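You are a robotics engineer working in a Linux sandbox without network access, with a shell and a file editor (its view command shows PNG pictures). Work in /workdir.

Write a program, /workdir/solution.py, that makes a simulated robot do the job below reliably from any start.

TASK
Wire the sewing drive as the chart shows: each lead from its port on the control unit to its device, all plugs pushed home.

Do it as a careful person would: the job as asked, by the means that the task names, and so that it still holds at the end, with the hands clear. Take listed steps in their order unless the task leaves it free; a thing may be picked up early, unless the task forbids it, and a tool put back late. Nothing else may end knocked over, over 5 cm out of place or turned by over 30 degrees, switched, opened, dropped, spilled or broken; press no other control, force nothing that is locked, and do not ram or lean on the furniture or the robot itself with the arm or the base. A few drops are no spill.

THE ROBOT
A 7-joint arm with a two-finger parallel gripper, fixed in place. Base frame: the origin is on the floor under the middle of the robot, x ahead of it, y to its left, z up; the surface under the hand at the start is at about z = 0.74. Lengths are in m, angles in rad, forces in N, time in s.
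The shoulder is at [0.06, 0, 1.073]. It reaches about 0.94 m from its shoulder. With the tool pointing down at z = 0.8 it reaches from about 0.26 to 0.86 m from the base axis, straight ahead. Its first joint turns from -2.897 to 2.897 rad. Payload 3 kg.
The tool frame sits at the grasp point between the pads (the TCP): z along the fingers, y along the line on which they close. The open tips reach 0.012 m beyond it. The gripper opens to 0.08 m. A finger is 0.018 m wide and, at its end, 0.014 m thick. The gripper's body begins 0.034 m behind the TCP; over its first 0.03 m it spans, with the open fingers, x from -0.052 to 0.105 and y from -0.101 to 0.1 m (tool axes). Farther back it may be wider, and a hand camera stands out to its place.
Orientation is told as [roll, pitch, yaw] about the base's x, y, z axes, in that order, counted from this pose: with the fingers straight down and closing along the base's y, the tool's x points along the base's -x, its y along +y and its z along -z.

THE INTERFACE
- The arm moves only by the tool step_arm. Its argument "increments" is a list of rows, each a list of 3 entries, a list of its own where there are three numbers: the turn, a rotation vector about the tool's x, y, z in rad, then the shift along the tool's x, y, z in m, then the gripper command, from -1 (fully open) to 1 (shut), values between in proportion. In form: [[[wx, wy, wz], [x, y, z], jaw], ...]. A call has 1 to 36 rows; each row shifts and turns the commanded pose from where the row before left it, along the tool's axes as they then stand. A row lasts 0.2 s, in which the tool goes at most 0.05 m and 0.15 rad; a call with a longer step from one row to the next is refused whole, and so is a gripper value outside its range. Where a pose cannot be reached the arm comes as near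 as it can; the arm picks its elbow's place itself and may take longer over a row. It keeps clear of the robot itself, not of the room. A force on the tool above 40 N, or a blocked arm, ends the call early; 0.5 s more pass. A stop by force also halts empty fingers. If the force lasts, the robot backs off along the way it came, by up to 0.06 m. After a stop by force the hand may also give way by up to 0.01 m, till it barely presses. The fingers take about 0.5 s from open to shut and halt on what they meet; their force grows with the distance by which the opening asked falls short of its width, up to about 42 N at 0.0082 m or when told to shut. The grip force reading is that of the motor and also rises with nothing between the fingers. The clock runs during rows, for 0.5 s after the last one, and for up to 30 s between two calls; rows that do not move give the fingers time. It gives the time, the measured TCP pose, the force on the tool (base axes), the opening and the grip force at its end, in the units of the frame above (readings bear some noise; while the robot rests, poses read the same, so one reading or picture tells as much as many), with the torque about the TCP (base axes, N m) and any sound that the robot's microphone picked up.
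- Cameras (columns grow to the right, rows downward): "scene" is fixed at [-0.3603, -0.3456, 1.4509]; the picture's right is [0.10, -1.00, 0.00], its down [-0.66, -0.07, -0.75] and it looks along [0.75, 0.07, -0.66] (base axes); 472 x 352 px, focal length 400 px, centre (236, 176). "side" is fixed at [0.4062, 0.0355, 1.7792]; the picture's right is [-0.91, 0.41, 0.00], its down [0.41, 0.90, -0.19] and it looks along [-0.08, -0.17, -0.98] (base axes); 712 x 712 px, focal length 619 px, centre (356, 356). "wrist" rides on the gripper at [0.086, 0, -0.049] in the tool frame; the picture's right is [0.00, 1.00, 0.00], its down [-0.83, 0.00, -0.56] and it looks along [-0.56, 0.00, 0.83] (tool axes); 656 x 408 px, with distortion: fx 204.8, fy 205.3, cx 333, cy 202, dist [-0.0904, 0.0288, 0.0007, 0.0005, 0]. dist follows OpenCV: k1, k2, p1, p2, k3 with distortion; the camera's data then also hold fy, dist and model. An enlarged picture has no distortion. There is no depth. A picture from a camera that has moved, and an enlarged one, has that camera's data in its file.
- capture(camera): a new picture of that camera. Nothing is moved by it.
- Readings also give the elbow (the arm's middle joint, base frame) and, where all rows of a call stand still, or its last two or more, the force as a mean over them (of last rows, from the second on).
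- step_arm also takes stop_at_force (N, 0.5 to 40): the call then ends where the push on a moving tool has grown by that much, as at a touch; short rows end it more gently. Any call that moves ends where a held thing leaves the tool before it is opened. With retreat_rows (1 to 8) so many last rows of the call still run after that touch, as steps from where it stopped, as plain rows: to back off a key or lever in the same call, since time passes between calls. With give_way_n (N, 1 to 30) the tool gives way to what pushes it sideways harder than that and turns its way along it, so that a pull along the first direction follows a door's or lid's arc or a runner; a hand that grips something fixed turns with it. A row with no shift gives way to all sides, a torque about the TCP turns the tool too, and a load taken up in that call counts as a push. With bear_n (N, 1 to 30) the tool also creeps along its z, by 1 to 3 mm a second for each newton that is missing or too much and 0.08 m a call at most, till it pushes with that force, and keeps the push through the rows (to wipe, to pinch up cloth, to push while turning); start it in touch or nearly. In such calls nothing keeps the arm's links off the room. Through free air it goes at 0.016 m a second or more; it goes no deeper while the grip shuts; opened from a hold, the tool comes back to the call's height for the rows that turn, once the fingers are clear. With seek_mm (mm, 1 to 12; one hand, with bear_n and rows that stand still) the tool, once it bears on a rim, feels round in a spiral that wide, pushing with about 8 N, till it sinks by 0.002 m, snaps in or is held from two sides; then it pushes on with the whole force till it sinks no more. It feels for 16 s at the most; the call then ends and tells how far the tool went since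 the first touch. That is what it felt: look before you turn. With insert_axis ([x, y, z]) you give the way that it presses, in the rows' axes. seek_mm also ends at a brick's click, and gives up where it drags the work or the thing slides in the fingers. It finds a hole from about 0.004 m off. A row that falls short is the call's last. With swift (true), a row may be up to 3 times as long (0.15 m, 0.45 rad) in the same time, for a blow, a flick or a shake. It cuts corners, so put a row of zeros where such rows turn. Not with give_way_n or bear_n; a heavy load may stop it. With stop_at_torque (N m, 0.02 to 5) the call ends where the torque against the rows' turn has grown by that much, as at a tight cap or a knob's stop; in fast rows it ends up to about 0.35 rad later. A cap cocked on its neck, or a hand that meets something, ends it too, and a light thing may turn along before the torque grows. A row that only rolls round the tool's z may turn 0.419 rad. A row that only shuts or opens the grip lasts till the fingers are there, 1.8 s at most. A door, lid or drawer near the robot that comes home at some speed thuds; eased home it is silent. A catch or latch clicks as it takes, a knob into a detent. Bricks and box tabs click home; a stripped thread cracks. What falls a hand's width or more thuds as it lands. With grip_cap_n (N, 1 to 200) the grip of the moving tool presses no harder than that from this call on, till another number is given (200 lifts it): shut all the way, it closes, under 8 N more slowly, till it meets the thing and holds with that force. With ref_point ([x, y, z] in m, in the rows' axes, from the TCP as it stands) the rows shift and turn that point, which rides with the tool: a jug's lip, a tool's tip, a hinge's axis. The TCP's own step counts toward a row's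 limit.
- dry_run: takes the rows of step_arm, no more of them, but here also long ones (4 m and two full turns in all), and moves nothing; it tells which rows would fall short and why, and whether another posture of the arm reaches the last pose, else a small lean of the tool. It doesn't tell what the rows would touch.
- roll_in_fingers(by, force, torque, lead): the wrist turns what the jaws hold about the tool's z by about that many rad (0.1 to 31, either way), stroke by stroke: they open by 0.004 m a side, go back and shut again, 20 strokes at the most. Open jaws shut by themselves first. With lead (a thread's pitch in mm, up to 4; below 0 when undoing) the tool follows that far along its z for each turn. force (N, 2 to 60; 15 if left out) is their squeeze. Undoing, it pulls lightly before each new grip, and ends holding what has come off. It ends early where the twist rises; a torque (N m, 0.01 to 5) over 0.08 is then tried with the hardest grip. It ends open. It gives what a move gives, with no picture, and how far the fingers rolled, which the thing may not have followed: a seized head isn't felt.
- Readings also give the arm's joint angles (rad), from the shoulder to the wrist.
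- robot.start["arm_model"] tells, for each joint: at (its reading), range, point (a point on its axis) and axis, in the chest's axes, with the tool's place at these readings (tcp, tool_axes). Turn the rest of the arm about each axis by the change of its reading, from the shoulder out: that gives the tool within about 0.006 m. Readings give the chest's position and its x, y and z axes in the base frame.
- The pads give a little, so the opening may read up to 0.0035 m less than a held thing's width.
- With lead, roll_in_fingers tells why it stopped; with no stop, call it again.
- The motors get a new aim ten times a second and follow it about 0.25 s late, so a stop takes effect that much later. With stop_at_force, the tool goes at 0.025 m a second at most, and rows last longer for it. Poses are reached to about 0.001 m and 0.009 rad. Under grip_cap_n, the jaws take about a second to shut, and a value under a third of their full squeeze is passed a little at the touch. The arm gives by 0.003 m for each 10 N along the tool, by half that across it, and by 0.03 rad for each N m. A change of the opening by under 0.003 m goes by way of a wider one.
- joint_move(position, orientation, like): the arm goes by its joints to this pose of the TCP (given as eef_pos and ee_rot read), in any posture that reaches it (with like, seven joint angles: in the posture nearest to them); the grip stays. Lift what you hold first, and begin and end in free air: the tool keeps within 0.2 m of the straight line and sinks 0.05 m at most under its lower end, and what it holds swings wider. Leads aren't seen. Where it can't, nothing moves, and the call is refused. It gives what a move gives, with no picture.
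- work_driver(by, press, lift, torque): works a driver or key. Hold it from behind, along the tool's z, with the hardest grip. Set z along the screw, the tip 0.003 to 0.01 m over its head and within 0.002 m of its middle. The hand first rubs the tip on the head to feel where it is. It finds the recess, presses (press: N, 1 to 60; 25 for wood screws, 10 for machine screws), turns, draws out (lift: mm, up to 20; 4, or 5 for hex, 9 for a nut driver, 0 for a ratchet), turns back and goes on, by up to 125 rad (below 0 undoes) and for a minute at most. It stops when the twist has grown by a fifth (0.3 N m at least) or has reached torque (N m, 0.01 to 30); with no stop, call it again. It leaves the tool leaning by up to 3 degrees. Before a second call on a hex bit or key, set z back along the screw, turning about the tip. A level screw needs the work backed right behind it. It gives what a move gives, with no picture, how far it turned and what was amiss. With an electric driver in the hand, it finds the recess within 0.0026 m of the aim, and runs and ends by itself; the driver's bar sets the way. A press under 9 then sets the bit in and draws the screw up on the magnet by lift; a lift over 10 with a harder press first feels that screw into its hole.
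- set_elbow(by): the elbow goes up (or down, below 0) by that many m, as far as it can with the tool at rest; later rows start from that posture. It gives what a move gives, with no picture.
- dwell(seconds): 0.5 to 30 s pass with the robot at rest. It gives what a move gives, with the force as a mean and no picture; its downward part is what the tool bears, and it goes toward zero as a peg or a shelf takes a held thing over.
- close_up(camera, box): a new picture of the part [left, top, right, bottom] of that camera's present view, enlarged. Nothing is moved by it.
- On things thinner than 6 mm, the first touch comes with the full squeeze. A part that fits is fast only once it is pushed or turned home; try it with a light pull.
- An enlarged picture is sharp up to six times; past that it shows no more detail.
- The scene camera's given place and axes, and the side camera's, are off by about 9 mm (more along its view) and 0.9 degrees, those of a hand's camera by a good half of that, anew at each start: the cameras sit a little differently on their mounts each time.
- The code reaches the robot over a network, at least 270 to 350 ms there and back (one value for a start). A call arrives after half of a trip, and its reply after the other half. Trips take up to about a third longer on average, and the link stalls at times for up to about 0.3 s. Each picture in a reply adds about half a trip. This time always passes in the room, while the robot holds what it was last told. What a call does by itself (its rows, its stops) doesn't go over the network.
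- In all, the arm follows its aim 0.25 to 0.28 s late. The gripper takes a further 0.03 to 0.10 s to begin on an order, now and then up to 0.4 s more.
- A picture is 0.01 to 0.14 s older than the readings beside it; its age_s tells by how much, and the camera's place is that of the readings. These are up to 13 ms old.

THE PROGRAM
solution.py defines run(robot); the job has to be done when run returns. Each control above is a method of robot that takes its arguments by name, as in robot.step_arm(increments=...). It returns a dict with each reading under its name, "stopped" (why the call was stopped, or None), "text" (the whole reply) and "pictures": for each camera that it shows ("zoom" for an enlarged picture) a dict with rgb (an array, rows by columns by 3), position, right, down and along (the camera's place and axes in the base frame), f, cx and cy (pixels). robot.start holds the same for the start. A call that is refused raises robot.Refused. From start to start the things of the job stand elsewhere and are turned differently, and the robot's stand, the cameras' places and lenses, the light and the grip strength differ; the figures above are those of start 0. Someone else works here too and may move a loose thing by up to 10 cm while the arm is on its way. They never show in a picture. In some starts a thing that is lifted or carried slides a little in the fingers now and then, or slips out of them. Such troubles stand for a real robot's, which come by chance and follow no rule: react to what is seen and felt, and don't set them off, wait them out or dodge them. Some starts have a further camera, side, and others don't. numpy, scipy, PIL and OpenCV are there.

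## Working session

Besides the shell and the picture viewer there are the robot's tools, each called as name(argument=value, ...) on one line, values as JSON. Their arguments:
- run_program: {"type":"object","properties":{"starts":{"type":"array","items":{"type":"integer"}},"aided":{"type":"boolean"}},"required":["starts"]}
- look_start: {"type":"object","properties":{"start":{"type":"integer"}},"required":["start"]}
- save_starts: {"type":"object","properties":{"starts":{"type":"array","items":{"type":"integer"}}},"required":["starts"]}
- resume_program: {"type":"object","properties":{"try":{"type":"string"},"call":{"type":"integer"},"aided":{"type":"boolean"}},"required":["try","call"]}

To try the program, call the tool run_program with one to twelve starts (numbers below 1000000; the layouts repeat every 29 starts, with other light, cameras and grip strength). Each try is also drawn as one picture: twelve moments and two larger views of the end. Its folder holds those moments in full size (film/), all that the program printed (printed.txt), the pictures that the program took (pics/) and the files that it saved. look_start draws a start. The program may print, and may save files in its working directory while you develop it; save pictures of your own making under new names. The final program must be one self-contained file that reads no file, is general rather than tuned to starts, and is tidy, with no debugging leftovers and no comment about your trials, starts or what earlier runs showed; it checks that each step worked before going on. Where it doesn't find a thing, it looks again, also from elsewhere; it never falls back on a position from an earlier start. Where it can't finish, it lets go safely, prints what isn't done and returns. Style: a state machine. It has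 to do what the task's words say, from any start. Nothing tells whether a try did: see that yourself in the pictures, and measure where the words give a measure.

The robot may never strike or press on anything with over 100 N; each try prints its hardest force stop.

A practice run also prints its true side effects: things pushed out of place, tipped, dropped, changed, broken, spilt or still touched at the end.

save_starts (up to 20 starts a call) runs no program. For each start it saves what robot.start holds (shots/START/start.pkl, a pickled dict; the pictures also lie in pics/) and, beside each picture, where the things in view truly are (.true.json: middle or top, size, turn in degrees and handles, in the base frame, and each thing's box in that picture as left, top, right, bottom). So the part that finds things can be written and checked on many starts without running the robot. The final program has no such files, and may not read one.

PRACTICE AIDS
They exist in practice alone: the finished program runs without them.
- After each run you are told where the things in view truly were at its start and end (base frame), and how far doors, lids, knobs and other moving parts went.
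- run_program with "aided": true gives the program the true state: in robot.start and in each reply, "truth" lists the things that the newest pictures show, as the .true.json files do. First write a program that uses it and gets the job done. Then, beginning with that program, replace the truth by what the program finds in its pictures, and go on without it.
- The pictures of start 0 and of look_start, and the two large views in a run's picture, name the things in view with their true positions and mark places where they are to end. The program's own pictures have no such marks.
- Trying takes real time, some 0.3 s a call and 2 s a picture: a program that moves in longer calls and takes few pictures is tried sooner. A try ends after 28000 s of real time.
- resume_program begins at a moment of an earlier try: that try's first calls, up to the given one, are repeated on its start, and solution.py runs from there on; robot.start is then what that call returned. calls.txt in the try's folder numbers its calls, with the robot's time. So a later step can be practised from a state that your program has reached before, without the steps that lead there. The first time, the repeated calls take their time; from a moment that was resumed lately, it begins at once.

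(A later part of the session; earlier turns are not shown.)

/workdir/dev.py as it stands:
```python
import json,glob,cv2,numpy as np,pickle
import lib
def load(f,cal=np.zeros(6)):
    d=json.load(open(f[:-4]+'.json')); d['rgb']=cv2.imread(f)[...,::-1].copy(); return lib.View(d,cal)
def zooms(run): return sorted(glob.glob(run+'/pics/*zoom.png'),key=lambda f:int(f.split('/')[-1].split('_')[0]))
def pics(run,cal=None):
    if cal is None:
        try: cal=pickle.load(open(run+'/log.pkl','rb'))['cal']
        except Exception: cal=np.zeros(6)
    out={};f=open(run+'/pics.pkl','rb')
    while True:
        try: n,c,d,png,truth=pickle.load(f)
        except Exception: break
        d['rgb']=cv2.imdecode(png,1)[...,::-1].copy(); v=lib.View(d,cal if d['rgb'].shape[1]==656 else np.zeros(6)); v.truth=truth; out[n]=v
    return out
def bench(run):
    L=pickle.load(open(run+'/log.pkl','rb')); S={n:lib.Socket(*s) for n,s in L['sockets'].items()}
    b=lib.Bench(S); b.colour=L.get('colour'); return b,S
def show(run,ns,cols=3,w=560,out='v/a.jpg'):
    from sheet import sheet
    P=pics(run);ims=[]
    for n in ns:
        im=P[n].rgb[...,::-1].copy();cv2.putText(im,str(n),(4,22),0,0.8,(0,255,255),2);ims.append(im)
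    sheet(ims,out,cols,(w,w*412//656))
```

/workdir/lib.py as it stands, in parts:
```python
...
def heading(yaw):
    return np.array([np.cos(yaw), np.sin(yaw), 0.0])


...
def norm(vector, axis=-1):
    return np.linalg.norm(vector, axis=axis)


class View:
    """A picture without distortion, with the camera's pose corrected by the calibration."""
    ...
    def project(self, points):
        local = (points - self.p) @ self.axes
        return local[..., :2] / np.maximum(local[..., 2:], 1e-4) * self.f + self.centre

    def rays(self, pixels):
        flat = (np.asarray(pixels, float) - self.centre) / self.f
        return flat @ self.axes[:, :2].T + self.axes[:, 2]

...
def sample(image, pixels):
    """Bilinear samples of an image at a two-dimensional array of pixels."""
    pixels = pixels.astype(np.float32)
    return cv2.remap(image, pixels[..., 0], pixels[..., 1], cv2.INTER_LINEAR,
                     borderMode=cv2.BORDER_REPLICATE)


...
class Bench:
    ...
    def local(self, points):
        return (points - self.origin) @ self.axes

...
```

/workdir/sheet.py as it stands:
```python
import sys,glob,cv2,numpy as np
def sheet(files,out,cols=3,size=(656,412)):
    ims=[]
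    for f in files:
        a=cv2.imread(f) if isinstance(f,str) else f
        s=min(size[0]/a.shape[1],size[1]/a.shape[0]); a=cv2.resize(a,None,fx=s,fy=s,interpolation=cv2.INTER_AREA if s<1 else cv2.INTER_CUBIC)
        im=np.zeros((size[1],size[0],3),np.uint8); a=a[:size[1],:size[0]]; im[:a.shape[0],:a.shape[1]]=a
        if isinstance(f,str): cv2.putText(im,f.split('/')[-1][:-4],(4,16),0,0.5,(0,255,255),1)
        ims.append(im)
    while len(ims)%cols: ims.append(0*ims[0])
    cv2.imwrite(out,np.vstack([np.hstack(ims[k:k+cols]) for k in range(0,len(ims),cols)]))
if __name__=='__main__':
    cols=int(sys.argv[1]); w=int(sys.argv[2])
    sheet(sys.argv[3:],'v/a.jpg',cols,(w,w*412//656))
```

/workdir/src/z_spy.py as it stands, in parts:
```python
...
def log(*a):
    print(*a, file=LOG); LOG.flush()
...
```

```bash
cd /workdir && ls shots/0 shots/0/pics; for s in $(seq 0 28); do ls shots/$s/pics | grep -c side.png; done | tr '\n' ' '; cat m2.py | head -50; python3 -c "
import json
d=json.load(open('shots/0/pics/000_side.true.json'))
print(json.dumps(d)[:5000])"
```

```text
shots/0:
pics
start.pkl

shots/0/pics:
000_scene.json
000_scene.png
000_scene.true.json
000_side.json
000_side.png
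000_side.true.json
000_wrist.json
000_wrist.png
000_wrist.true.json
1 1 1 1 1 1 1 1 1 1 1 1 1 1 1 1 1 1 1 1 1 1 1 1 1 1 1 1 1 import pickle,cv2,numpy as np,json
S={i:pickle.load(open(f'shots/{i}/start.pkl','rb')) for i in range(29)}
def truth(i):
    T={}
    for c in ['scene','side','wrist']:
        for t in json.load(open(f'shots/{i}/pics/000_{c}.true.json'))['things']:
            T[(t['name'],tuple(t['centre']))]=t
    return list(T.values())
ims=[]
for i in range(12,29):
    p=S[i]['pictures']['scene']
    im=p['rgb'][...,::-1].copy();cv2.putText(im,str(i),(5,25),0,0.9,(0,255,255),2);ims.append(im)
while len(ims)%4: ims.append(np.zeros_like(ims[0]))
cv2.imwrite('v/a.png',np.vstack([np.hstack(ims[k:k+4]) for k in range(0,len(ims),4)]))
for i in range(29):
    T=truth(i)
    print(i,' '.join(f"{t['name'][0]}({t['centre'][0]:.2f},{t['centre'][1]:.2f},{t['centre'][2]:.3f};{t['yaw']:.0f})" for t in sorted(T,key=lambda t:t['name']) if 'plug' in t['name']), [t['yaw'] for t in T if 'footbed' in t['name']])
print(set(t['name'] for i in range(29) for t in truth(i)))
{"time_s": 0.0, "things": [{"name": "green lead", "centre": [0.211, -0.243, 0.743], "corners": [[0.196, -0.194, 0.742], [0.171, -0.278, 0.742], [0.257, -0.324, 0.748], [0.293, -0.2, 0.748]], "top_z": 0.748, "box": [357, 241, 427, 317]}, {"name": "green plug", "centre": [0.317, -0.207, 0.748], "size": [0.017, 0.016, 0.055], "yaw": -106.0, "tilt": 90, "foot_top_z": [0.74, 0.756], "box": [335, 311, 368, 324]}, {"name": "green plug", "centre": [0.281, -0.332, 0.748], "size": [0.017, 0.016, 0.055], "yaw": -106.0, "tilt": 90, "foot_top_z": [0.74, 0.756], "box": [325, 239, 357, 253]}, {"name": "yellow lead", "centre": [0.423, -0.004, 0.743], "corners": [[0.372, -0.002, 0.742], [0.411, -0.096, 0.748], [0.516, -0.019, 0.748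], [0.447, 0.043, 0.742]], "top_z": 0.748, "box": [288, 399, 374, 489]}, {"name": "yellow plug", "centre": [0.53, -0.038, 0.748], "size": [0.017, 0.016, 0.052], "yaw": -144.0, "tilt": 90, "foot_top_z": [0.74, 0.756], "box": [261, 452, 289, 471]}, {"name": "yellow plug", "centre": [0.425, -0.115, 0.748], "size": [0.017, 0.016, 0.052], "yaw": -144.0, "tilt": 90, "foot_top_z": [0.74, 0.756], "box": [301, 383, 329, 401]}, {"name": "red lead", "centre": [0.037, -0.31, 0.741], "corners": [[0.025, -0.256, 0.737], [0.001, -0.354, 0.742], [0.083, -0.392, 0.748], [0.119, -0.267, 0.748]], "top_z": 0.748, "box": [431, 170, 498, 243]}, {"name": "red plug", "centre": [0.143, -0.274, 0.748], "size": [0.017, 0.016, 0.055], "yaw": -106.0, "tilt": 90, "foot_top_z": [0.74, 0.756], "box": [411, 237, 443, 251]}, {"name": "red plug", "centre": [0.107, -0.399, 0.748], "size": [0.017, 0.016, 0.055], "yaw": -106.0, "tilt": 90, "foot_top_z": [0.74, 0.756], "box": [400, 168, 431, 182]}, {"name": "blue lead", "centre": [0.367, -0.049, 0.744], "corners": [[0.311, -0.049, 0.743], [0.343, -0.139, 0.748], [0.457, -0.077, 0.748], [0.388, 0.0, 0.746]], "top_z": 0.748, "box": [307, 360, 395, 448]}, {"name": "blue plug", "centre": [0.469, -0.097, 0.748], "size": [0.017, 0.016, 0.052], "yaw": -150.0, "tilt": 90, "foot_top_z": [0.74, 0.756], "box": [282, 403, 309, 423]}, {"name": "blue plug", "centre": [0.354, -0.16, 0.748], "size": [0.017, 0.016, 0.052], "yaw": -151.0, "tilt": 90, "foot_top_z": [0.74, 0.756], "box": [330, 341, 356, 362]}, {"name": "heel strap", "centre": [0.145, -0.626, 0.771], "size": [0.048, 0.044, 0.051], "yaw": -135.0, "tilt": 0, "foot_top_z": [0.746, 0.797], "box": [327, 46, 358, 84]}, {"name": "pink footbed", "centre": [0.057, -0.516, 0.762], "size": [0.058, 0.155, 0.005], "yaw": -135.0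, "tilt": 0, "foot_top_z": [0.76, 0.765], "box": [371, 84, 456, 128]}, {"name": "instep strap", "centre": [0.097, -0.695, 0.774], "size": [0.045, 0.014, 0.056], "yaw": -135.0, "tilt": 0, "foot_top_z": [0.746, 0.802]}, {"name": "cork midsole", "centre": [-0.007, -0.58, 0.766], "size": [0.058, 0.155, 0.012], "yaw": -135.0, "tilt": 0, "foot_top_z": [0.76, 0.772], "box": [397, 49, 473, 85]}]}
```

```bash
cd /workdir && python3 -c "
import dev
dev.show('runs/006_start2',[19,22,24,26,28,30],cols=2,w=800)
"; grep handpose runs/006_start2/log.txt; head -40 runs/006_start2/log.txt | cut -c1-200
```

```text
handpose [0.3105, 0.3098, 0.94] [[-0.9635036830882489, -0.2676938694319316, -0.0008030840175492928], [-0.26769507405886134, 0.9634993473249267, 0.0028905067135001237], [0.0, 0.002999995500002025, -0.9999955000033749]]
handpose [0.3106, 0.3121, 0.9385] [[0.27751168974414897, -0.9607166346233423, -0.0032878584741695333], [-0.960720178855779, -0.2775023389222724, -0.003031473567058844], [0.0019999986666669333, 0.003999981333365866, -0.9999900000273332]]
   #1 joint_move t=3.0 p=[0.3065, 0.2568, 0.9996] q=[0.58, -0.52, 0.24, 2.77, 0.15, 0.88, -0.01] F=[-0.4, 0.0, -0.2] w=0.08 
   #2 close_up wrist
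   #3 step_arm t=5.9 p=[0.3991, 0.3985, 0.8697] q=[0.62, 0.28, 0.18, 2.28, 0.44, 0.66, -0.78] F=[0.0, 0.6, -0.7] w=0.08 
   #4 close_up wrist
   #5 step_arm t=8.6 p=[0.4227, 0.4001, 0.8494] q=[1.01, 0.39, -0.12, 2.15, -0.31, 0.76, 0.17] F=[-0.3, 0.2, 0.8] w=0.08 
   #6 close_up wrist
   #7 step_arm t=10.8 p=[0.3934, 0.3953, 0.8555] q=[0.89, 0.26, -0.02, 2.44, -0.04, 0.29, 0.12] F=[-0.3, -0.3, 0.5] w=0.08 
   #8 close_up wrist
   #9 step_arm t=13.2 p=[0.3977, 0.3998, 0.8707] q=[1.18, 0.3, -0.24, 2.25, -0.35, 0.72, 0.87] F=[-0.2, 0.0, -0.2] w=0.08 
   #10 close_up wrist
   #11 step_arm t=15.9 p=[0.3985, 0.4246, 0.8487] q=[0.75, 0.38, 0.09, 2.17, 0.38, 0.71, -0.08] F=[-0.1, -0.8, -0.1] w=0.08 
   #12 close_up wrist
cal [-0.0007  0.0014 -0.0056  0.0067 -0.0029  0.0039] 19 0.45
   #13 step_arm t=20.5 p=[0.2433, 0.5534, 0.8554] q=[1.24, 0.42, 0.01, 2.1, -0.02, 0.62, 0.48] F=[0.3, 0.6, -0.8] w=0.08 
   #14 close_up wrist
   #15 step_arm t=24.4 p=[0.554, 0.2418, 0.8542] q=[0.63, 0.36, -0.17, 2.22, 0.11, 0.58, -0.41] F=[0.0, -0.2, 0.2] w=0.08 
   #16 close_up wrist
cal [-0.0007  0.0012 -0.0056  0.0055 -0.003   0.0042] 22 0.46
A [0.0001 0.066  0.036 ] -0.0019
B [0.    0.022 0.036] -0.0019
C [-0.    -0.022  0.036] -0.0019
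D [-0.0001 -0.066   0.036 ] -0.0019
treadle [-2.000e-04  2.749e-01  3.600e-02] -0.0003
motor [-0.0005  0.1751  0.036 ] -0.0075
lamp [ 0.    -0.16   0.036] -0.0001
lift [-2.00e-04 -2.65e-01  3.60e-02] -0.0008
   #17 step_arm t=28.6 p=[0.5592, 0.2045, 0.9792] q=[0.5, 0.09, -0.11, 2.22, 0.02, 0.83, -1.21] F=[-1.0, 0.9, -0.1] w=0.08 
   #18 step_arm t=30.9 p=[0.6294, 0.2477, 0.9408] q=[0.36, 0.41, 0.01, 1.84, 0.21, 0.99, -2.11] F=[-0.7, -0.1, -0.4] w=0.08 
   #19 close_up wrist
   #20 step_arm t=33.9 p=[0.3829, 0.3832, 0.9805] q=[0.59, -0.02, 0.23, 2.35, 0.28, 0.82, -1.72] F=[0.4, 0.6, -0.4] w=0.08 
   #21 step_arm t=35.5 p=[0.4019, 0.4741, 0.9091] q=[0.71, 0.33, 0.2, 2.1, 0.21, 0.71, -1.61] F=[-0.1, 0.6, 0.5] w=0.08 
   #22 close_up wrist
   #23 step_arm t=39.8 p=[0.4875, 0.3176, 0.9898] q=[0.75, 0.27, -0.1, 1.88, -0.03, 1.39, -0.13] F=[-0.2, 0.9, 0.1] w=0.08 
   #24 close_up wrist
   #25 step_arm t=42.6 p=[0.2973, 0.5103, 0.9922] q=[1.04, 0.35, 0.06, 1.76, 0.1, 1.41, 0.28] F=[1.1, -0.2, 0.6] w=0.08 
   #26 close_up wrist
   #27 step_arm t=45.2 p=[0.3105, 0.3098, 0.94] q=[0.9, -0.23, -0.01, 2.71, 0.0, 0.66, 0.62] F=[0.0, -0.4, 0.2] w=0.08 
   #28 close_up scene
handpose [0.3105, 0.3098, 0.94] [[-0.9635036830882489, -0.2676938694319316, -0.0008030840175492928], [-0.26769507405886134, 0.9634993473249267, 0.0028905067135001237], [0.0, 0.002999995500002025, -0.9
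   #29 step_arm t=49.5 p=[0.3106, 0.3121, 0.9385] q=[1.11, -0.22, -0.22, 2.7, -0.08, 0.66, -0.9] F=[0.9, -0.2, 0.3] w=0.08 
```

View /workdir/v/a.jpg

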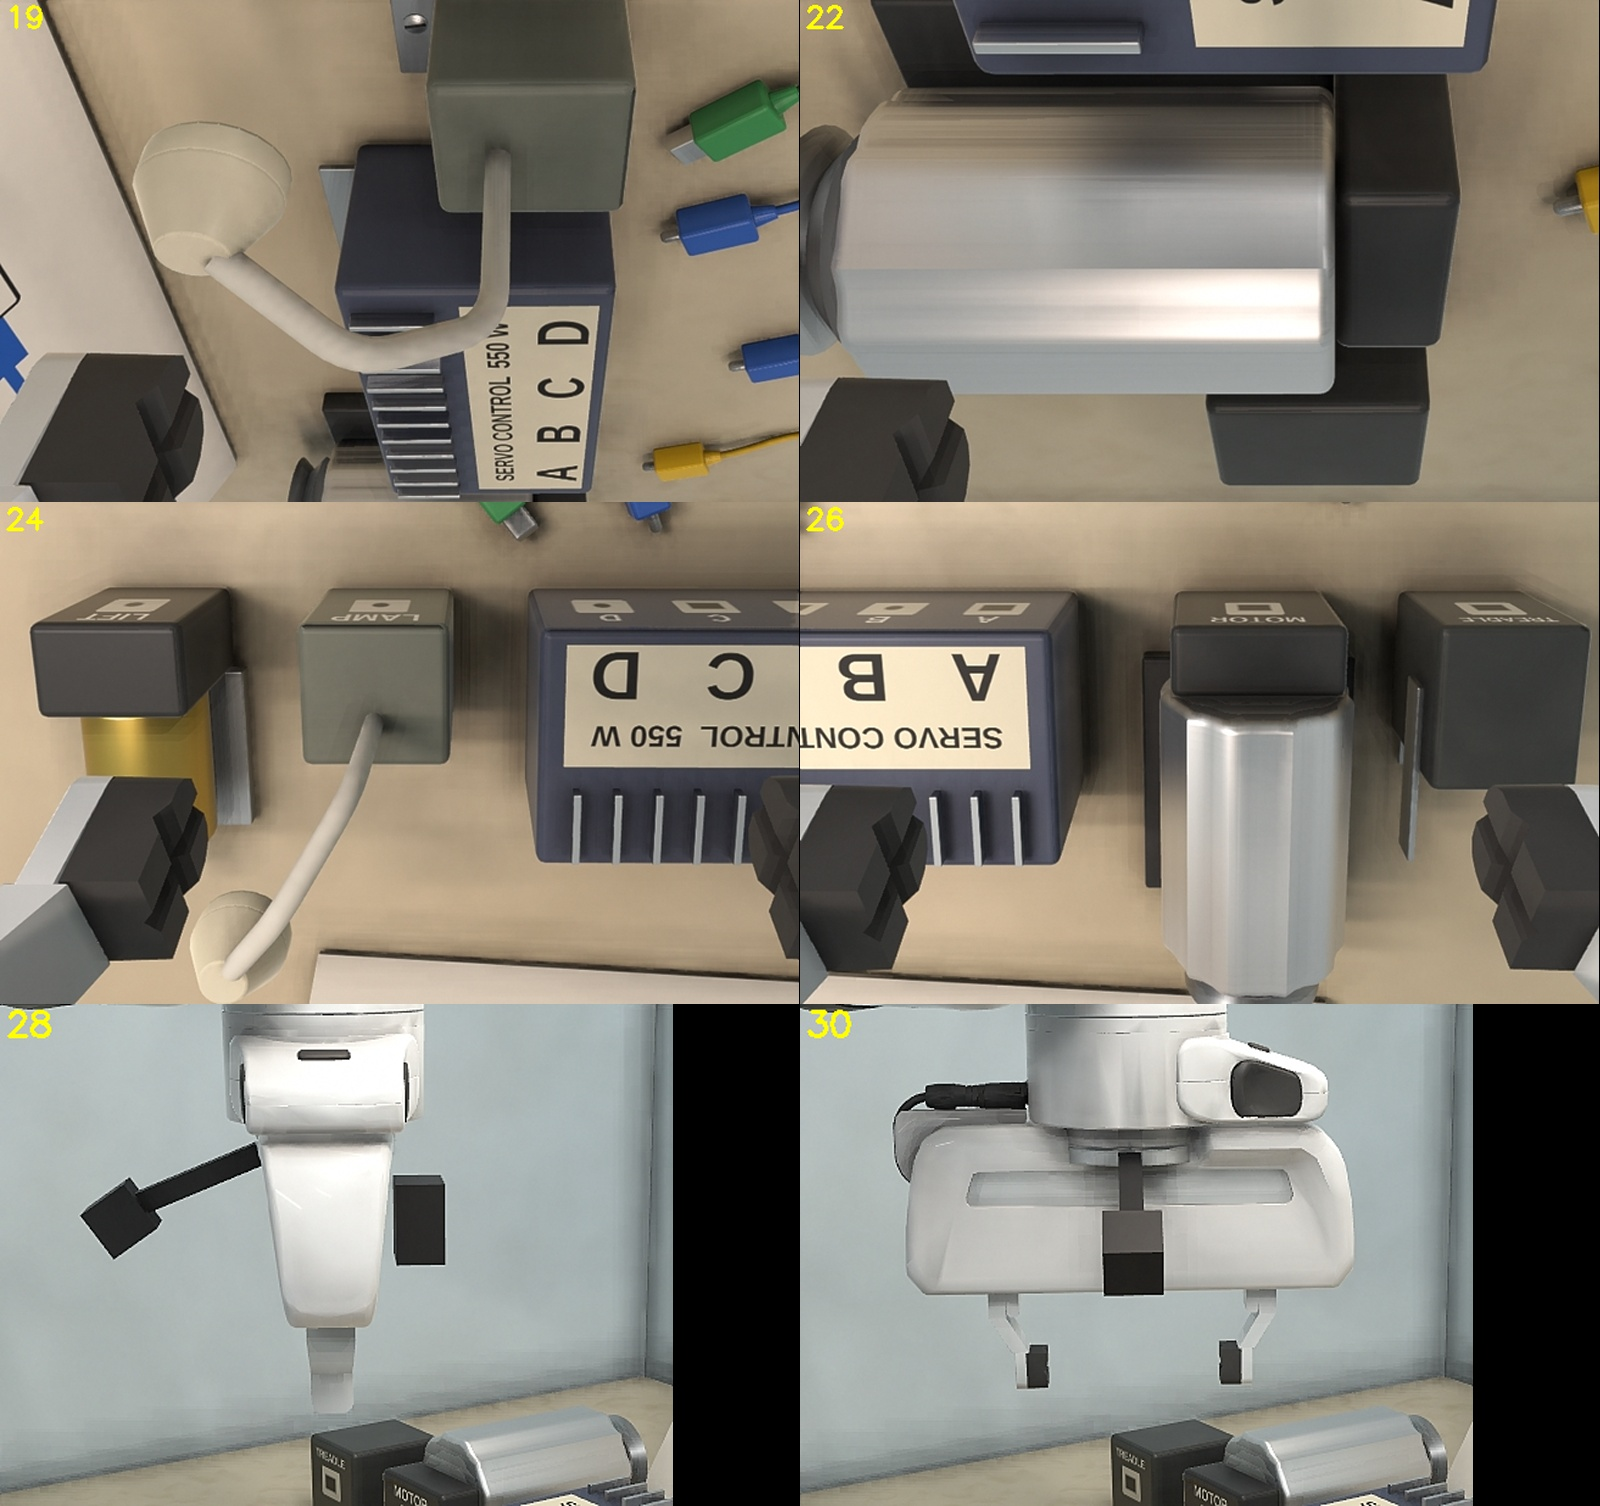

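```bash
cd /workdir && cat > t6.py <<'E'
import dev,lib,numpy as np
run='runs/006_start2'
P=dev.pics(run); b,S=dev.bench(run)
k=656/800
def ray(n,xy,off): 
    v=P[n]; return v.p, v.rays((np.array(xy,float)-off)*k)
def tri(*rs):
    A=0;B=0
    for p,d in rs:
        d=d/np.linalg.norm(d); M=np.eye(3)-np.outer(d,d); A=A+M;B=B+M@p
    X=np.linalg.solve(A,B); return b.local(X).round(4), [round(np.linalg.norm(np.cross(X-p,d/np.linalg.norm(d))),4) for p,d in rs]
o19=(0,0);o22=(800,0);o24=(0,502);o26=(800,502)
print('neck base',tri(ray(19,(497,158),o19),ray(24,(373,720),o24)))
print('neck end',tri(ray(19,(212,263),o19),ray(24,(232,975),o24)))
print('lamp top corner FR',tri(ray(19,(635,82),o19),ray(24,(302,626),o24)))
print('lamp top corner BR',tri(ray(19,(429,80),o19),ray(24,(305,763),o24)))
def onplane(r,u):
    p,d=r; pl=b.local(p); dl=d@b.axes; t=(u-pl[1])/dl[1]; return (pl+t*dl).round(4)
for xy in [(497,158),(495,280),(485,320),(430,345),(355,355),(280,310),(212,263)]: print(xy,onplane(ray(19,xy,o19),-0.16),onplane(ray(19,xy,o19),-0.18))
def onn(r,n):
    p,d=r; pl=b.local(p); dl=d@b.axes; t=(n-pl[0])/dl[0]; return (pl+t*dl).round(4)
print('unit top R',onn(ray(24,(530,630),o24),0)); print('unit top L',onn(ray(26,(1054,630),o26),0))
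print('motor top',onn(ray(26,(1174,628),o26),0),onn(ray(26,(1347,628),o26),0))
print('treadle top',onn(ray(26,(1445,626),o26),0),onn(ray(26,(1588,626),o26),0))
print('lamp top',onn(ray(24,(302,626),o24),0),onn(ray(24,(447,626),o24),0))
print('lift top',onn(ray(24,(32,626),o24),0),onn(ray(24,(183,626),o24),0))
for xy in [(1333,268),(1333,340),(1333,392),(1445,345),(1337,345)]: print('motor',xy,onplane(ray(22,xy,o22),0.175),onplane(ray(22,xy,o22),0.147))
print('cyl', tri(ray(22,(1333,340),o22),ray(26,(1245,732),o26)))
# hand
import re
L=[l for l in open(run+'/log.txt') if l.startswith('handpose')]
k2=P[28].rgb.shape[1]/673; print(P[28].rgb.shape)
for n,l,off,pts,ax in [(28,L[0],(0,1004),[(332,1412),(289,1327),(376,1327),(262,1140),(393,1140),(394,1264),(444,1264),(444,1176),(114,1257),(80,1216),(130,1180),(228,1120),(423,1115)],1),(30,L[1],(800,1004),[(1018,1387),(1250,1385),(928,1294),(1340,1283),(907,1270),(1353,1240),(990,1300),(1275,1300),(1018,1352),(1252,1350),(1000,1330)],0)]:
    m=re.match(r'handpose (\[.*?\]) (.*)',l); p=np.array(eval(m[1]));R=np.array(eval(m[2]))
    v=P[n]
    for xy in pts:
        d=v.rays((np.array(xy,float)-off)*k2)@R; e=(v.p-p)@R
        print(n,xy,(e+d*(-e[ax]/d[ax])).round(4))
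E
python3 t6.py
```

```text
neck base (array([ 0.0398, -0.1605,  0.0648]), [np.float64(0.0005), np.float64(0.0005)])
neck end (array([ 0.1005, -0.2   ,  0.1271]), [np.float64(0.0004), np.float64(0.0004)])
lamp top corner FR (array([ 0.0013, -0.1881,  0.0611]), [np.float64(0.0005), np.float64(0.0005)])
lamp top corner BR (array([ 0.059 , -0.1894,  0.0611]), [np.float64(0.0007), np.float64(0.0007)])
(497, 158) [ 0.0403 -0.16    0.0647] [ 0.0394 -0.18    0.0813]
(495, 280) [ 0.04   -0.16    0.1067] [ 0.0392 -0.18    0.1192]
(485, 320) [ 0.0424 -0.16    0.1185] [ 0.0413 -0.18    0.1299]
(430, 345) [ 0.056  -0.16    0.1254] [ 0.0536 -0.18    0.1361]
(355, 355) [ 0.0746 -0.16    0.1279] [ 0.0704 -0.18    0.1384]
(280, 310) [ 0.0957 -0.16    0.1151] [ 0.0895 -0.18    0.1268]
(212, 263) [ 0.1169 -0.16    0.1006] [ 0.1086 -0.18    0.1138]
unit top R [ 0.     -0.0995  0.0719]
unit top L [0.     0.0965 0.07  ]
motor top [0.     0.1419 0.0677] [0.     0.2078 0.0683]
treadle top [0.     0.2459 0.0659] [0.     0.3004 0.0664]
lamp top [ 0.     -0.1865  0.0669] [ 0.     -0.1309  0.0668]
lift top [-0.     -0.2901  0.0671] [ 0.     -0.2322  0.067 ]
motor (1333, 268) [0.0306 0.175  0.0599] [0.0306 0.147  0.0783]
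motor (1333, 340) [0.0306 0.175  0.0805] [0.0306 0.147  0.0962]
motor (1333, 392) [0.0307 0.175  0.094 ] [0.0307 0.147  0.108 ]
motor (1445, 345) [0.0035 0.175  0.0819] [0.0069 0.147  0.0975]
motor (1337, 345) [0.0297 0.175  0.0818] [0.0298 0.147  0.0974]
cyl (array([0.0323, 0.1676, 0.0857]), [np.float64(0.0019), np.float64(0.0019)])
(352, 472, 3)
28 (332, 1412) [0.0045 0.     0.0242]
28 (289, 1327) [ 0.0238  0.     -0.0177]
28 (376, 1327) [-0.0171  0.     -0.0171]
28 (262, 1140) [ 0.0336  0.     -0.1047]
28 (393, 1140) [-0.0259  0.     -0.1043]
28 (394, 1264) [-0.0258  0.     -0.0471]
28 (444, 1264) [-0.0492  0.     -0.0468]
28 (444, 1176) [-0.0492  0.     -0.0878]
28 (114, 1257) [ 0.1033  0.     -0.0518]
28 (80, 1216) [ 0.1176  0.     -0.0709]
28 (130, 1180) [ 0.0941  0.     -0.0871]
28 (228, 1120) [ 0.0486  0.     -0.1138]
28 (423, 1115) [-0.0396  0.     -0.1155]
30 (1018, 1387) [0.     0.0589 0.0101]
30 (1250, 1385) [ 0.     -0.0516  0.0107]
30 (928, 1294) [ 0.      0.0989 -0.0352]
30 (1340, 1283) [ 0.     -0.094  -0.0385]
30 (907, 1270) [ 0.      0.108  -0.0465]
30 (1353, 1240) [ 0.     -0.0997 -0.0589]
30 (990, 1300) [ 0.      0.0704 -0.032 ]
30 (1275, 1300) [ 0.     -0.0632 -0.0306]
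30 (1018, 1352) [ 0.      0.0583 -0.0069]
30 (1252, 1350) [ 0.     -0.0524 -0.0065]
30 (1000, 1330) [ 0.      0.0663 -0.0176]
```

```bash
cd /workdir && cat > m3.py <<'E'
import pickle,cv2,numpy as np,json,lib,sys
def truth(i):
    T={}
    for c in ['scene','side','wrist']:
        for t in json.load(open(f'shots/{i}/pics/000_{c}.true.json'))['things']:
            T[(t['name'],tuple(t['centre']))]=t
    return list(T.values())
ims=[]
for i in range(int(sys.argv[1]),int(sys.argv[2])):
    S=pickle.load(open(f'shots/{i}/start.pkl','rb'))
    T=truth(i)
    pl=np.array([t['centre'] for t in T if 'plug' in t['name']]); c=pl.mean(0)
    yaw=np.pi/4*np.sign(c[1]); 
    v=lib.View(S['pictures']['side'])
    u,n=np.meshgrid(np.arange(0.42,-0.42,-0.0013),np.arange(0.2,-0.22,-0.0013))
    X=c+n[...,None]*lib.heading(yaw)+u[...,None]*lib.heading(yaw+np.pi/2); X[...,2]=0.745
    im=lib.sample(v.rgb,v.project(X))[...,::-1].copy()
    cv2.putText(im,str(i),(5,25),0,0.9,(0,255,255),2);ims.append(im)
while len(ims)%3: ims.append(np.zeros_like(ims[0]))
cv2.imwrite('v/a.jpg',np.vstack([np.hstack(ims[k:k+3]) for k in range(0,len(ims),3)]))
E
python3 m3.py 0 15; cp v/a.jpg v/b.jpg; python3 m3.py 15 29
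```

```text
(no output)
```

View /workdir/v/b.jpg

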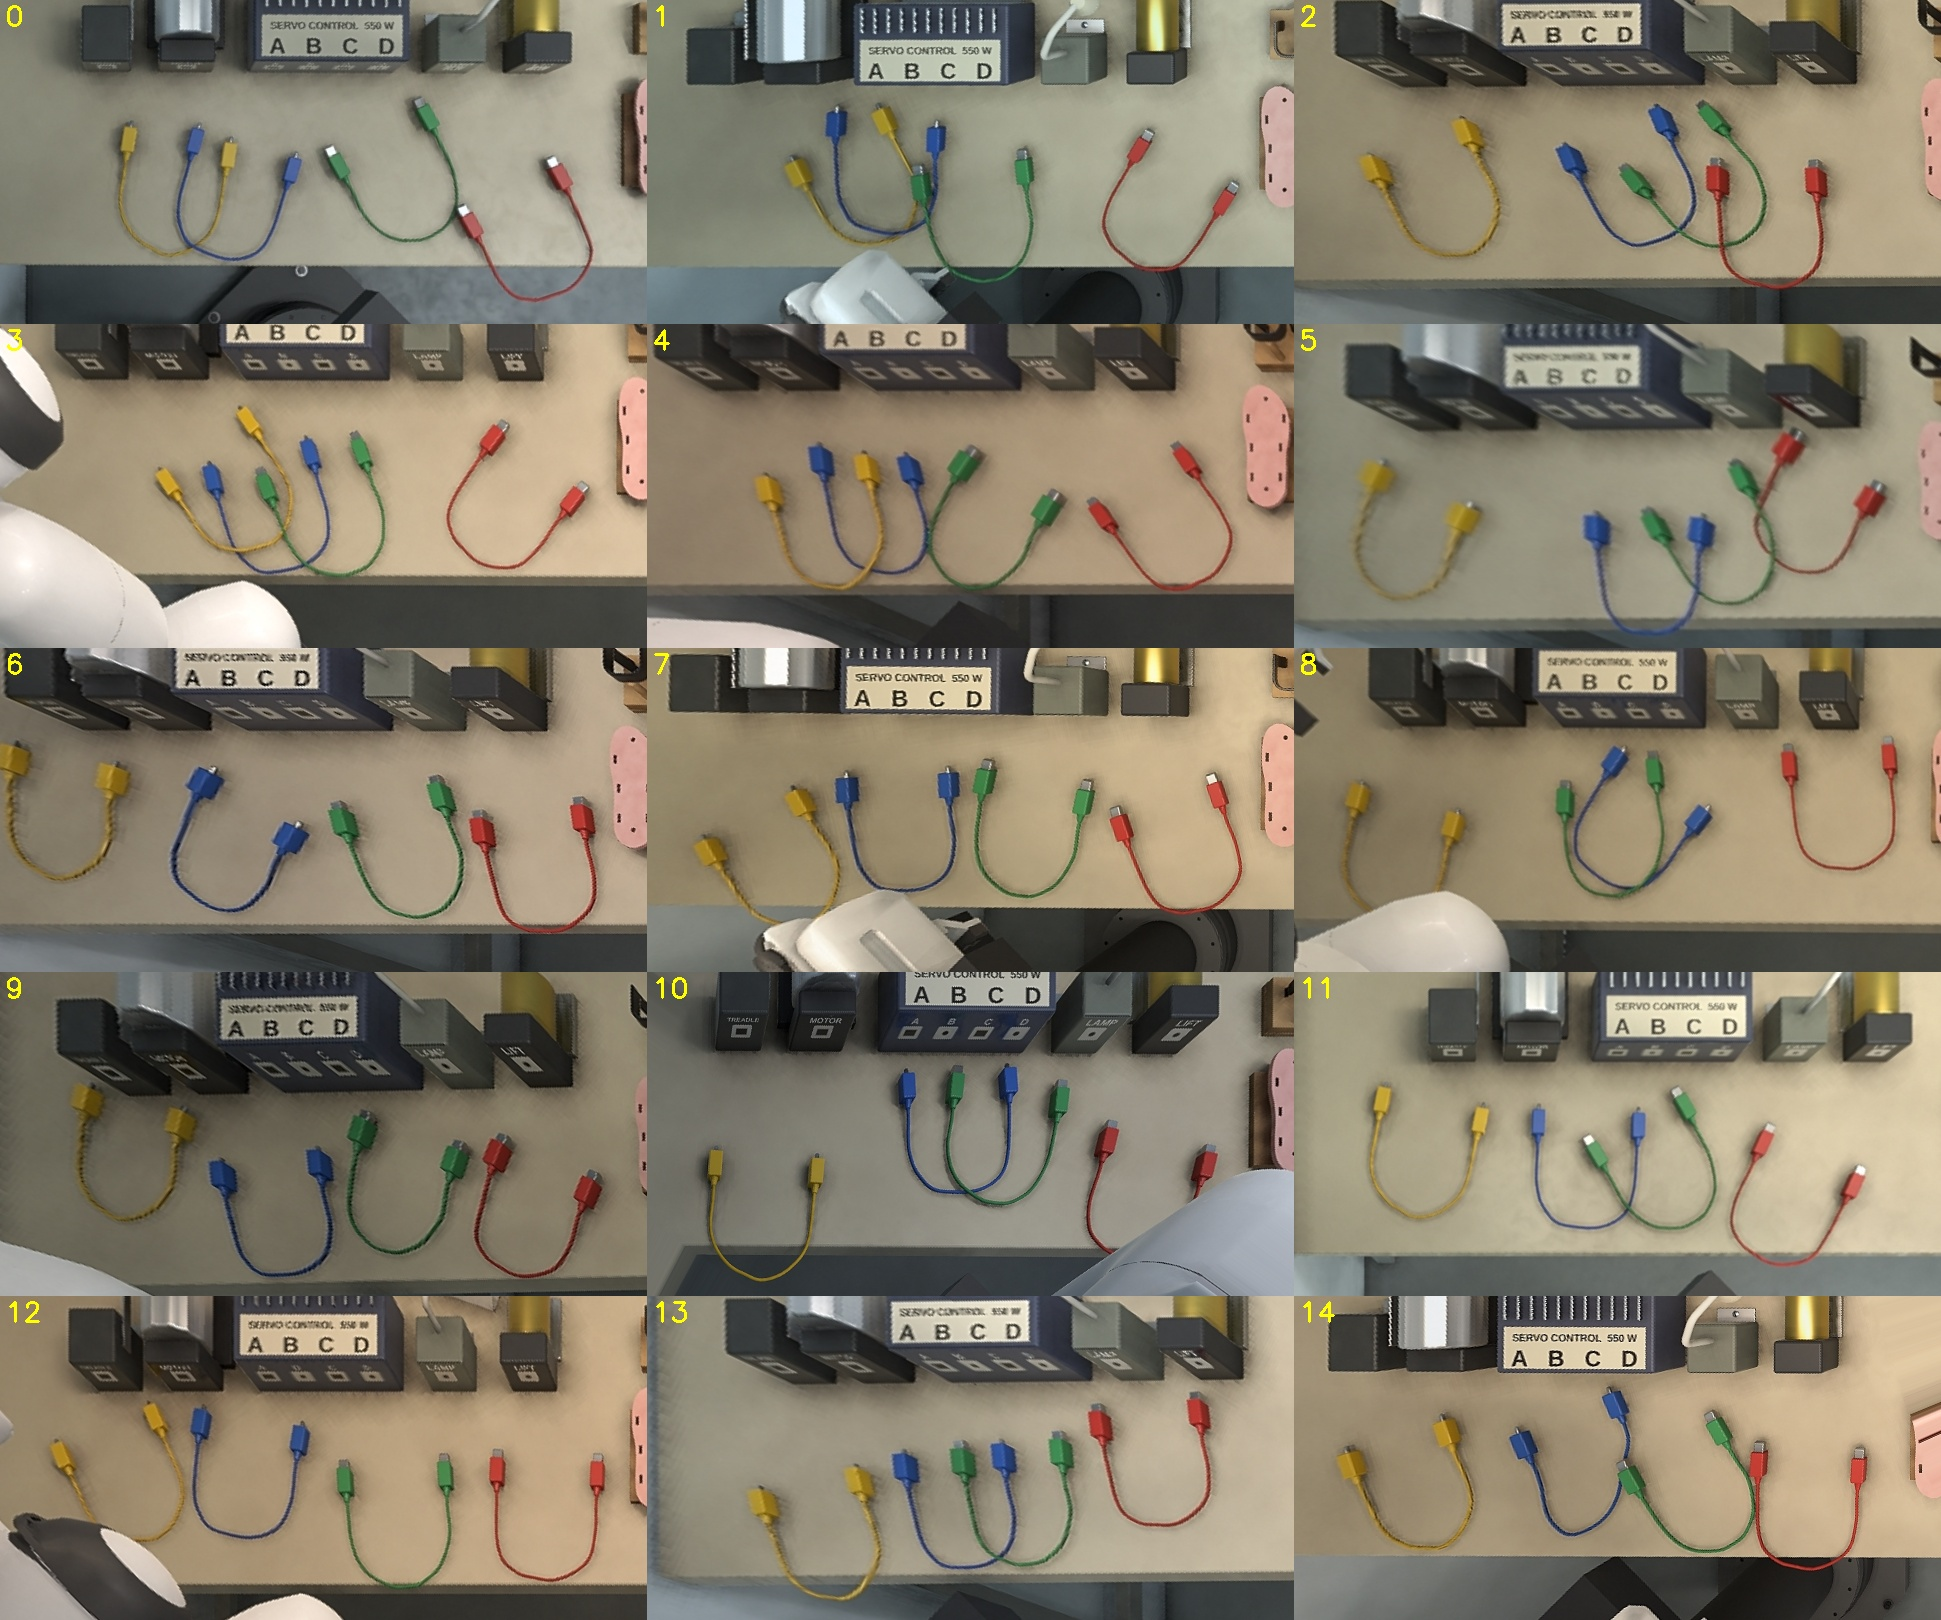

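View /workdir/v/a.jpg

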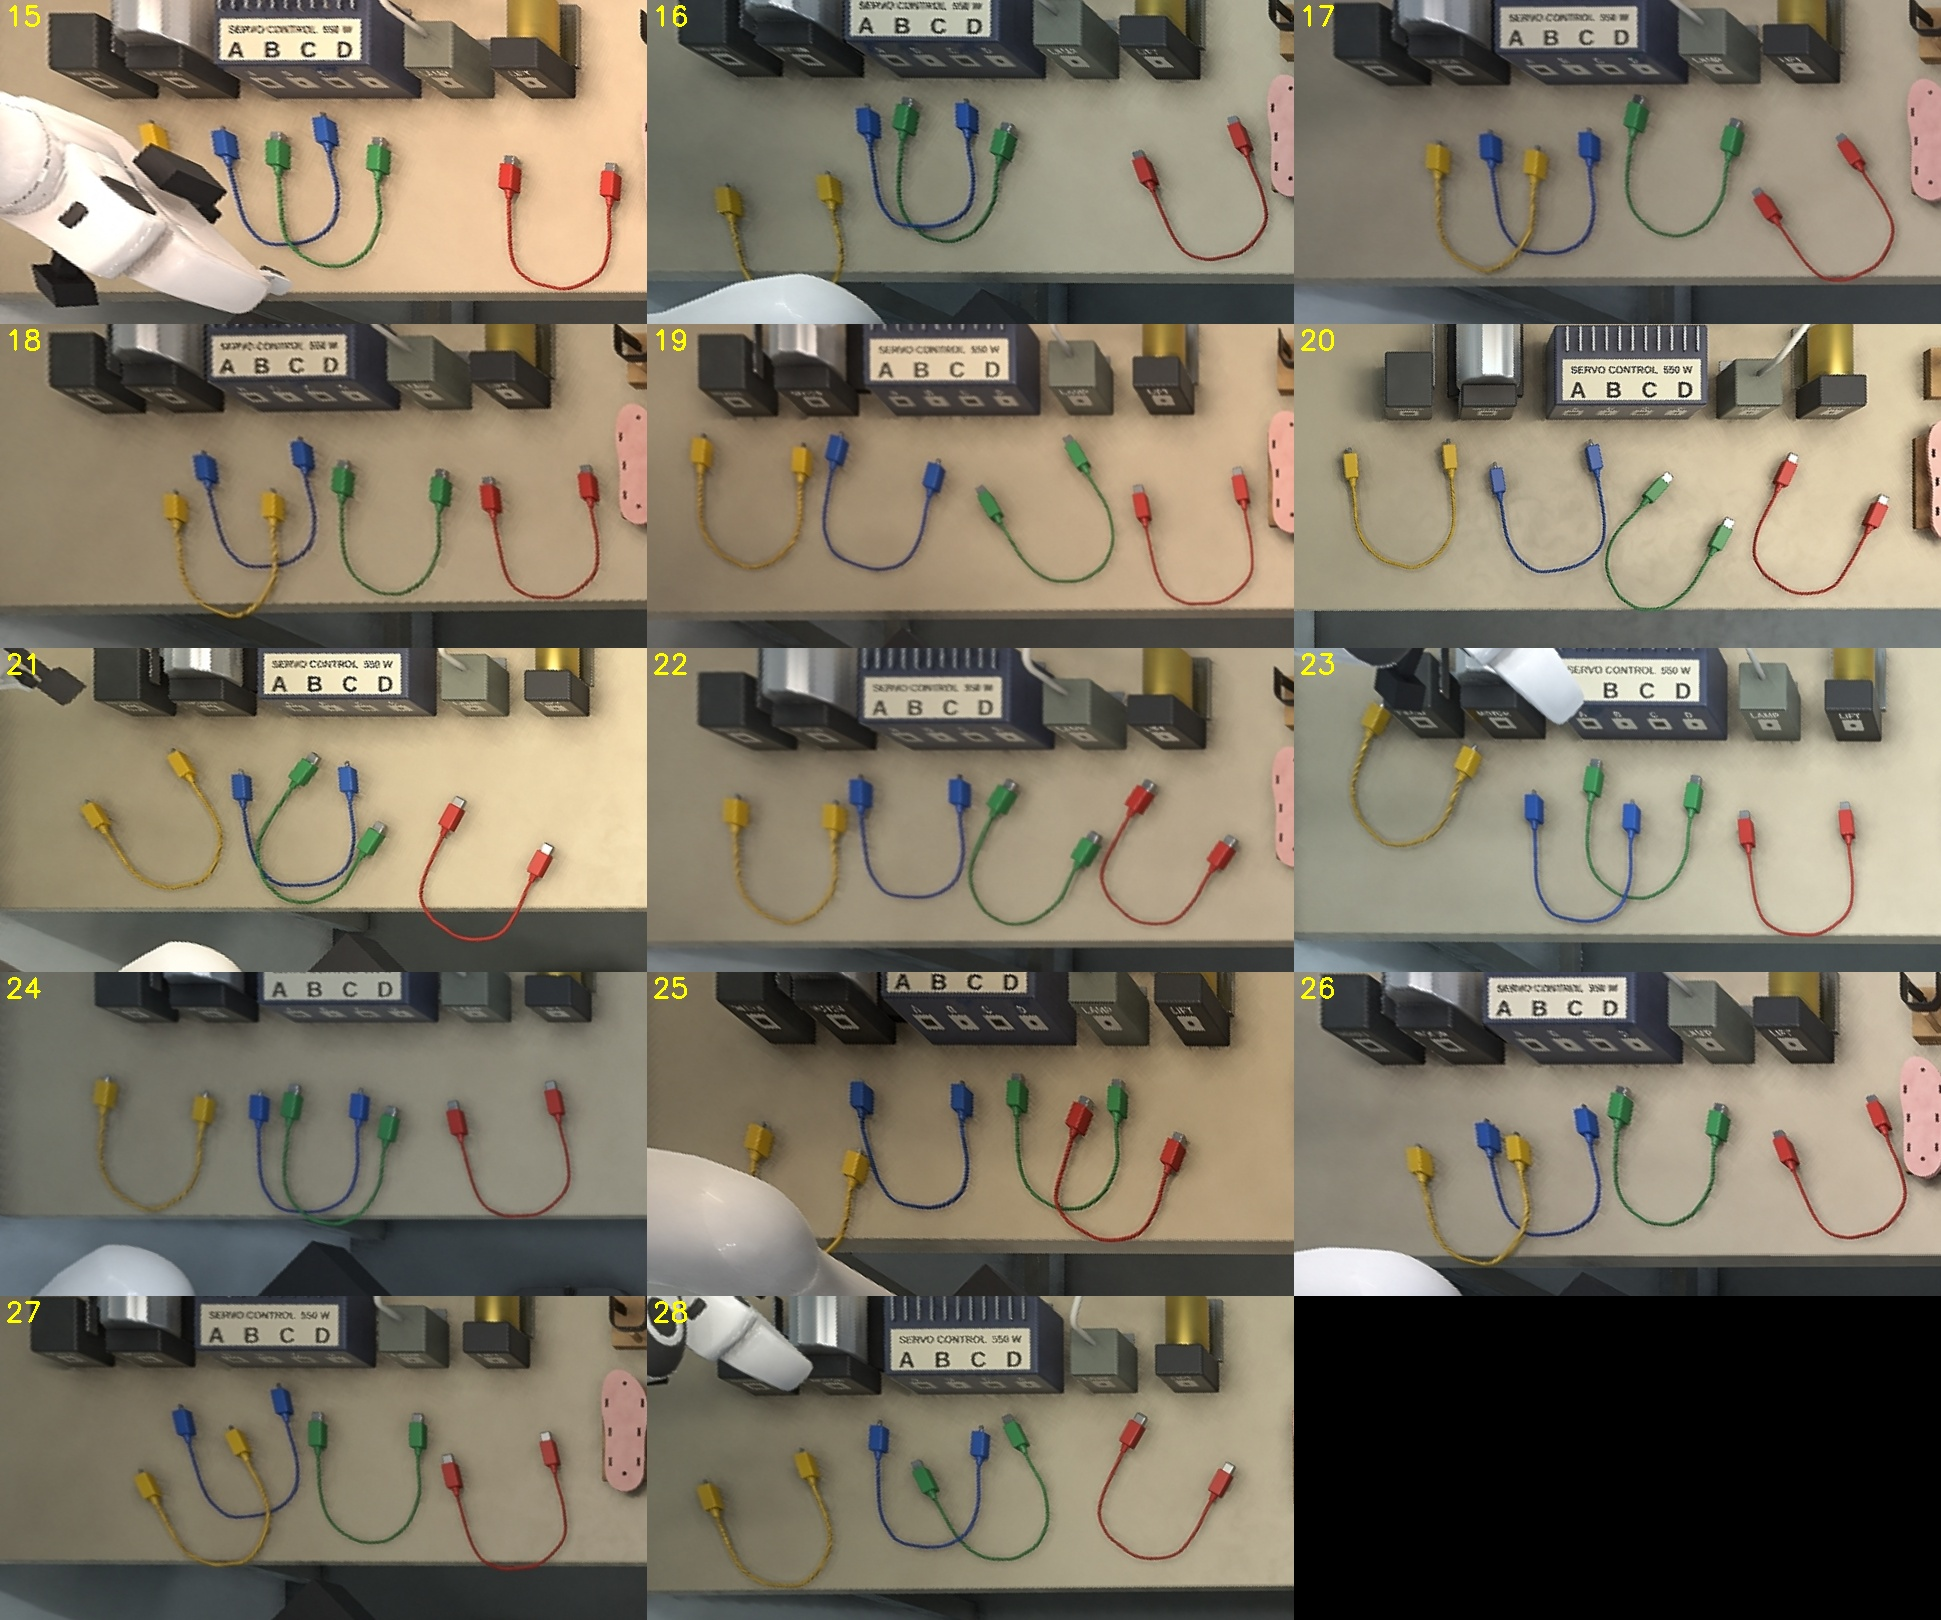

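```bash
cd /workdir && ls runs runs/*/ | head -80; cat src/z_dev1.py | tail -30; python3 sheet.py 3 660 shots/{6,9,13,20,23,1}/pics/000_scene.png
```

```text
runs:
003_start0
004_start0
005_start0
005_start1
005_start2
005_start4
006_start2

runs/003_start0/:
calls.txt
film
film.png
log.pkl
pics
printed.txt
solution.py

runs/004_start0/:
calls.txt
film
film.png
log.pkl
pics
printed.txt
solution.py

runs/005_start0/:
calls.txt
film
film.png
log.pkl
pics
printed.txt
solution.py

runs/005_start1/:
calls.txt
film
film.png
pics
printed.txt
solution.py

runs/005_start2/:
calls.txt
film
film.png
log.pkl
pics
printed.txt
solution.py

runs/005_start4/:
calls.txt
film
film.png
log.pkl
pics
printed.txt
solution.py

runs/006_start2/:
calls.txt
film
film.png
log.pkl
log.txt
pics
pics.pkl
printed.txt
solution.py
        v = arm.look([c + a*heading(yaw) + b*heading(yaw+np.pi/2) for a in (-.1,.1) for b in (-.15,.15)])
        plates += [p for p in find_plates(v, z) if all(norm(p-o) > 0.01 for o in plates)]
    print(np.round(plates,3))
    sockets = find_row(plates)
    if sockets is None: return
    views = []
    def visit(names, az, el, d, pitch, roll):
        X = np.mean([sockets[n].p for n in names], 0); y = sockets['A'].yaw + az
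        R = tool_axes(y, pitch, roll)
        arm.go(X - d*attitude(y, -el)[:,0] - R@MOUNT_P, R)
        views.append((arm.look([sockets[n].corners(1.8) for n in names]), names))
    for spec in [(0,.72,.17,.2,0),(.45,.8,.17,.15,.3),(.2,.9,.15,-.05,-.25),(-.45,.8,.17,.15,-.3),(-.2,.9,.15,-.05,.25)]:
        visit(PORTS, *spec)
    for names in (ROW[:2], ROW[-2:]):
        for az in (.25,-.25): visit(names, az, .75, .15, .15, 0)
    for reach in (0.012, 0.003):
        S = [(v, n, measure_plate(v, sockets[n], reach)) for v, names in views for n in names]
        print([n for v,n,p in S if p is None])
        S = [s for s in S if s[2] is not None]
        arm.correction, sockets, err = adjust(S, sockets, arm.correction)
        print(arm.correction.round(4), err.round(2))
    for n,s in sockets.items(): print(n, s.p.round(4), round(s.yaw,4))
    C = np.mean([sockets[n].p for n in PORTS],0); yaw = sockets['A'].yaw; C[2] -= SOCKET_HEIGHT
    n_, l_ = heading(yaw), heading(yaw+np.pi/2)
    truth = {}
    for u in (-0.24, 0, 0.24):
        arm.go(C - 0.11*n_ + u*l_ + 0.21*UP, tool_axes(yaw, -0.2))
        arm.look([C + a*n_ + (u+b)*l_ for a in (-.32,.02) for b in (-.2,.2)])
        for t in robot.truth or []: truth[t['name'], tuple(t['centre'])] = t
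    pickle.dump(dict(cal=arm.correction, sockets={n:(s.p,s.yaw) for n,s in sockets.items()}, truth=list(truth.values())), open('log.pkl','wb'))
```

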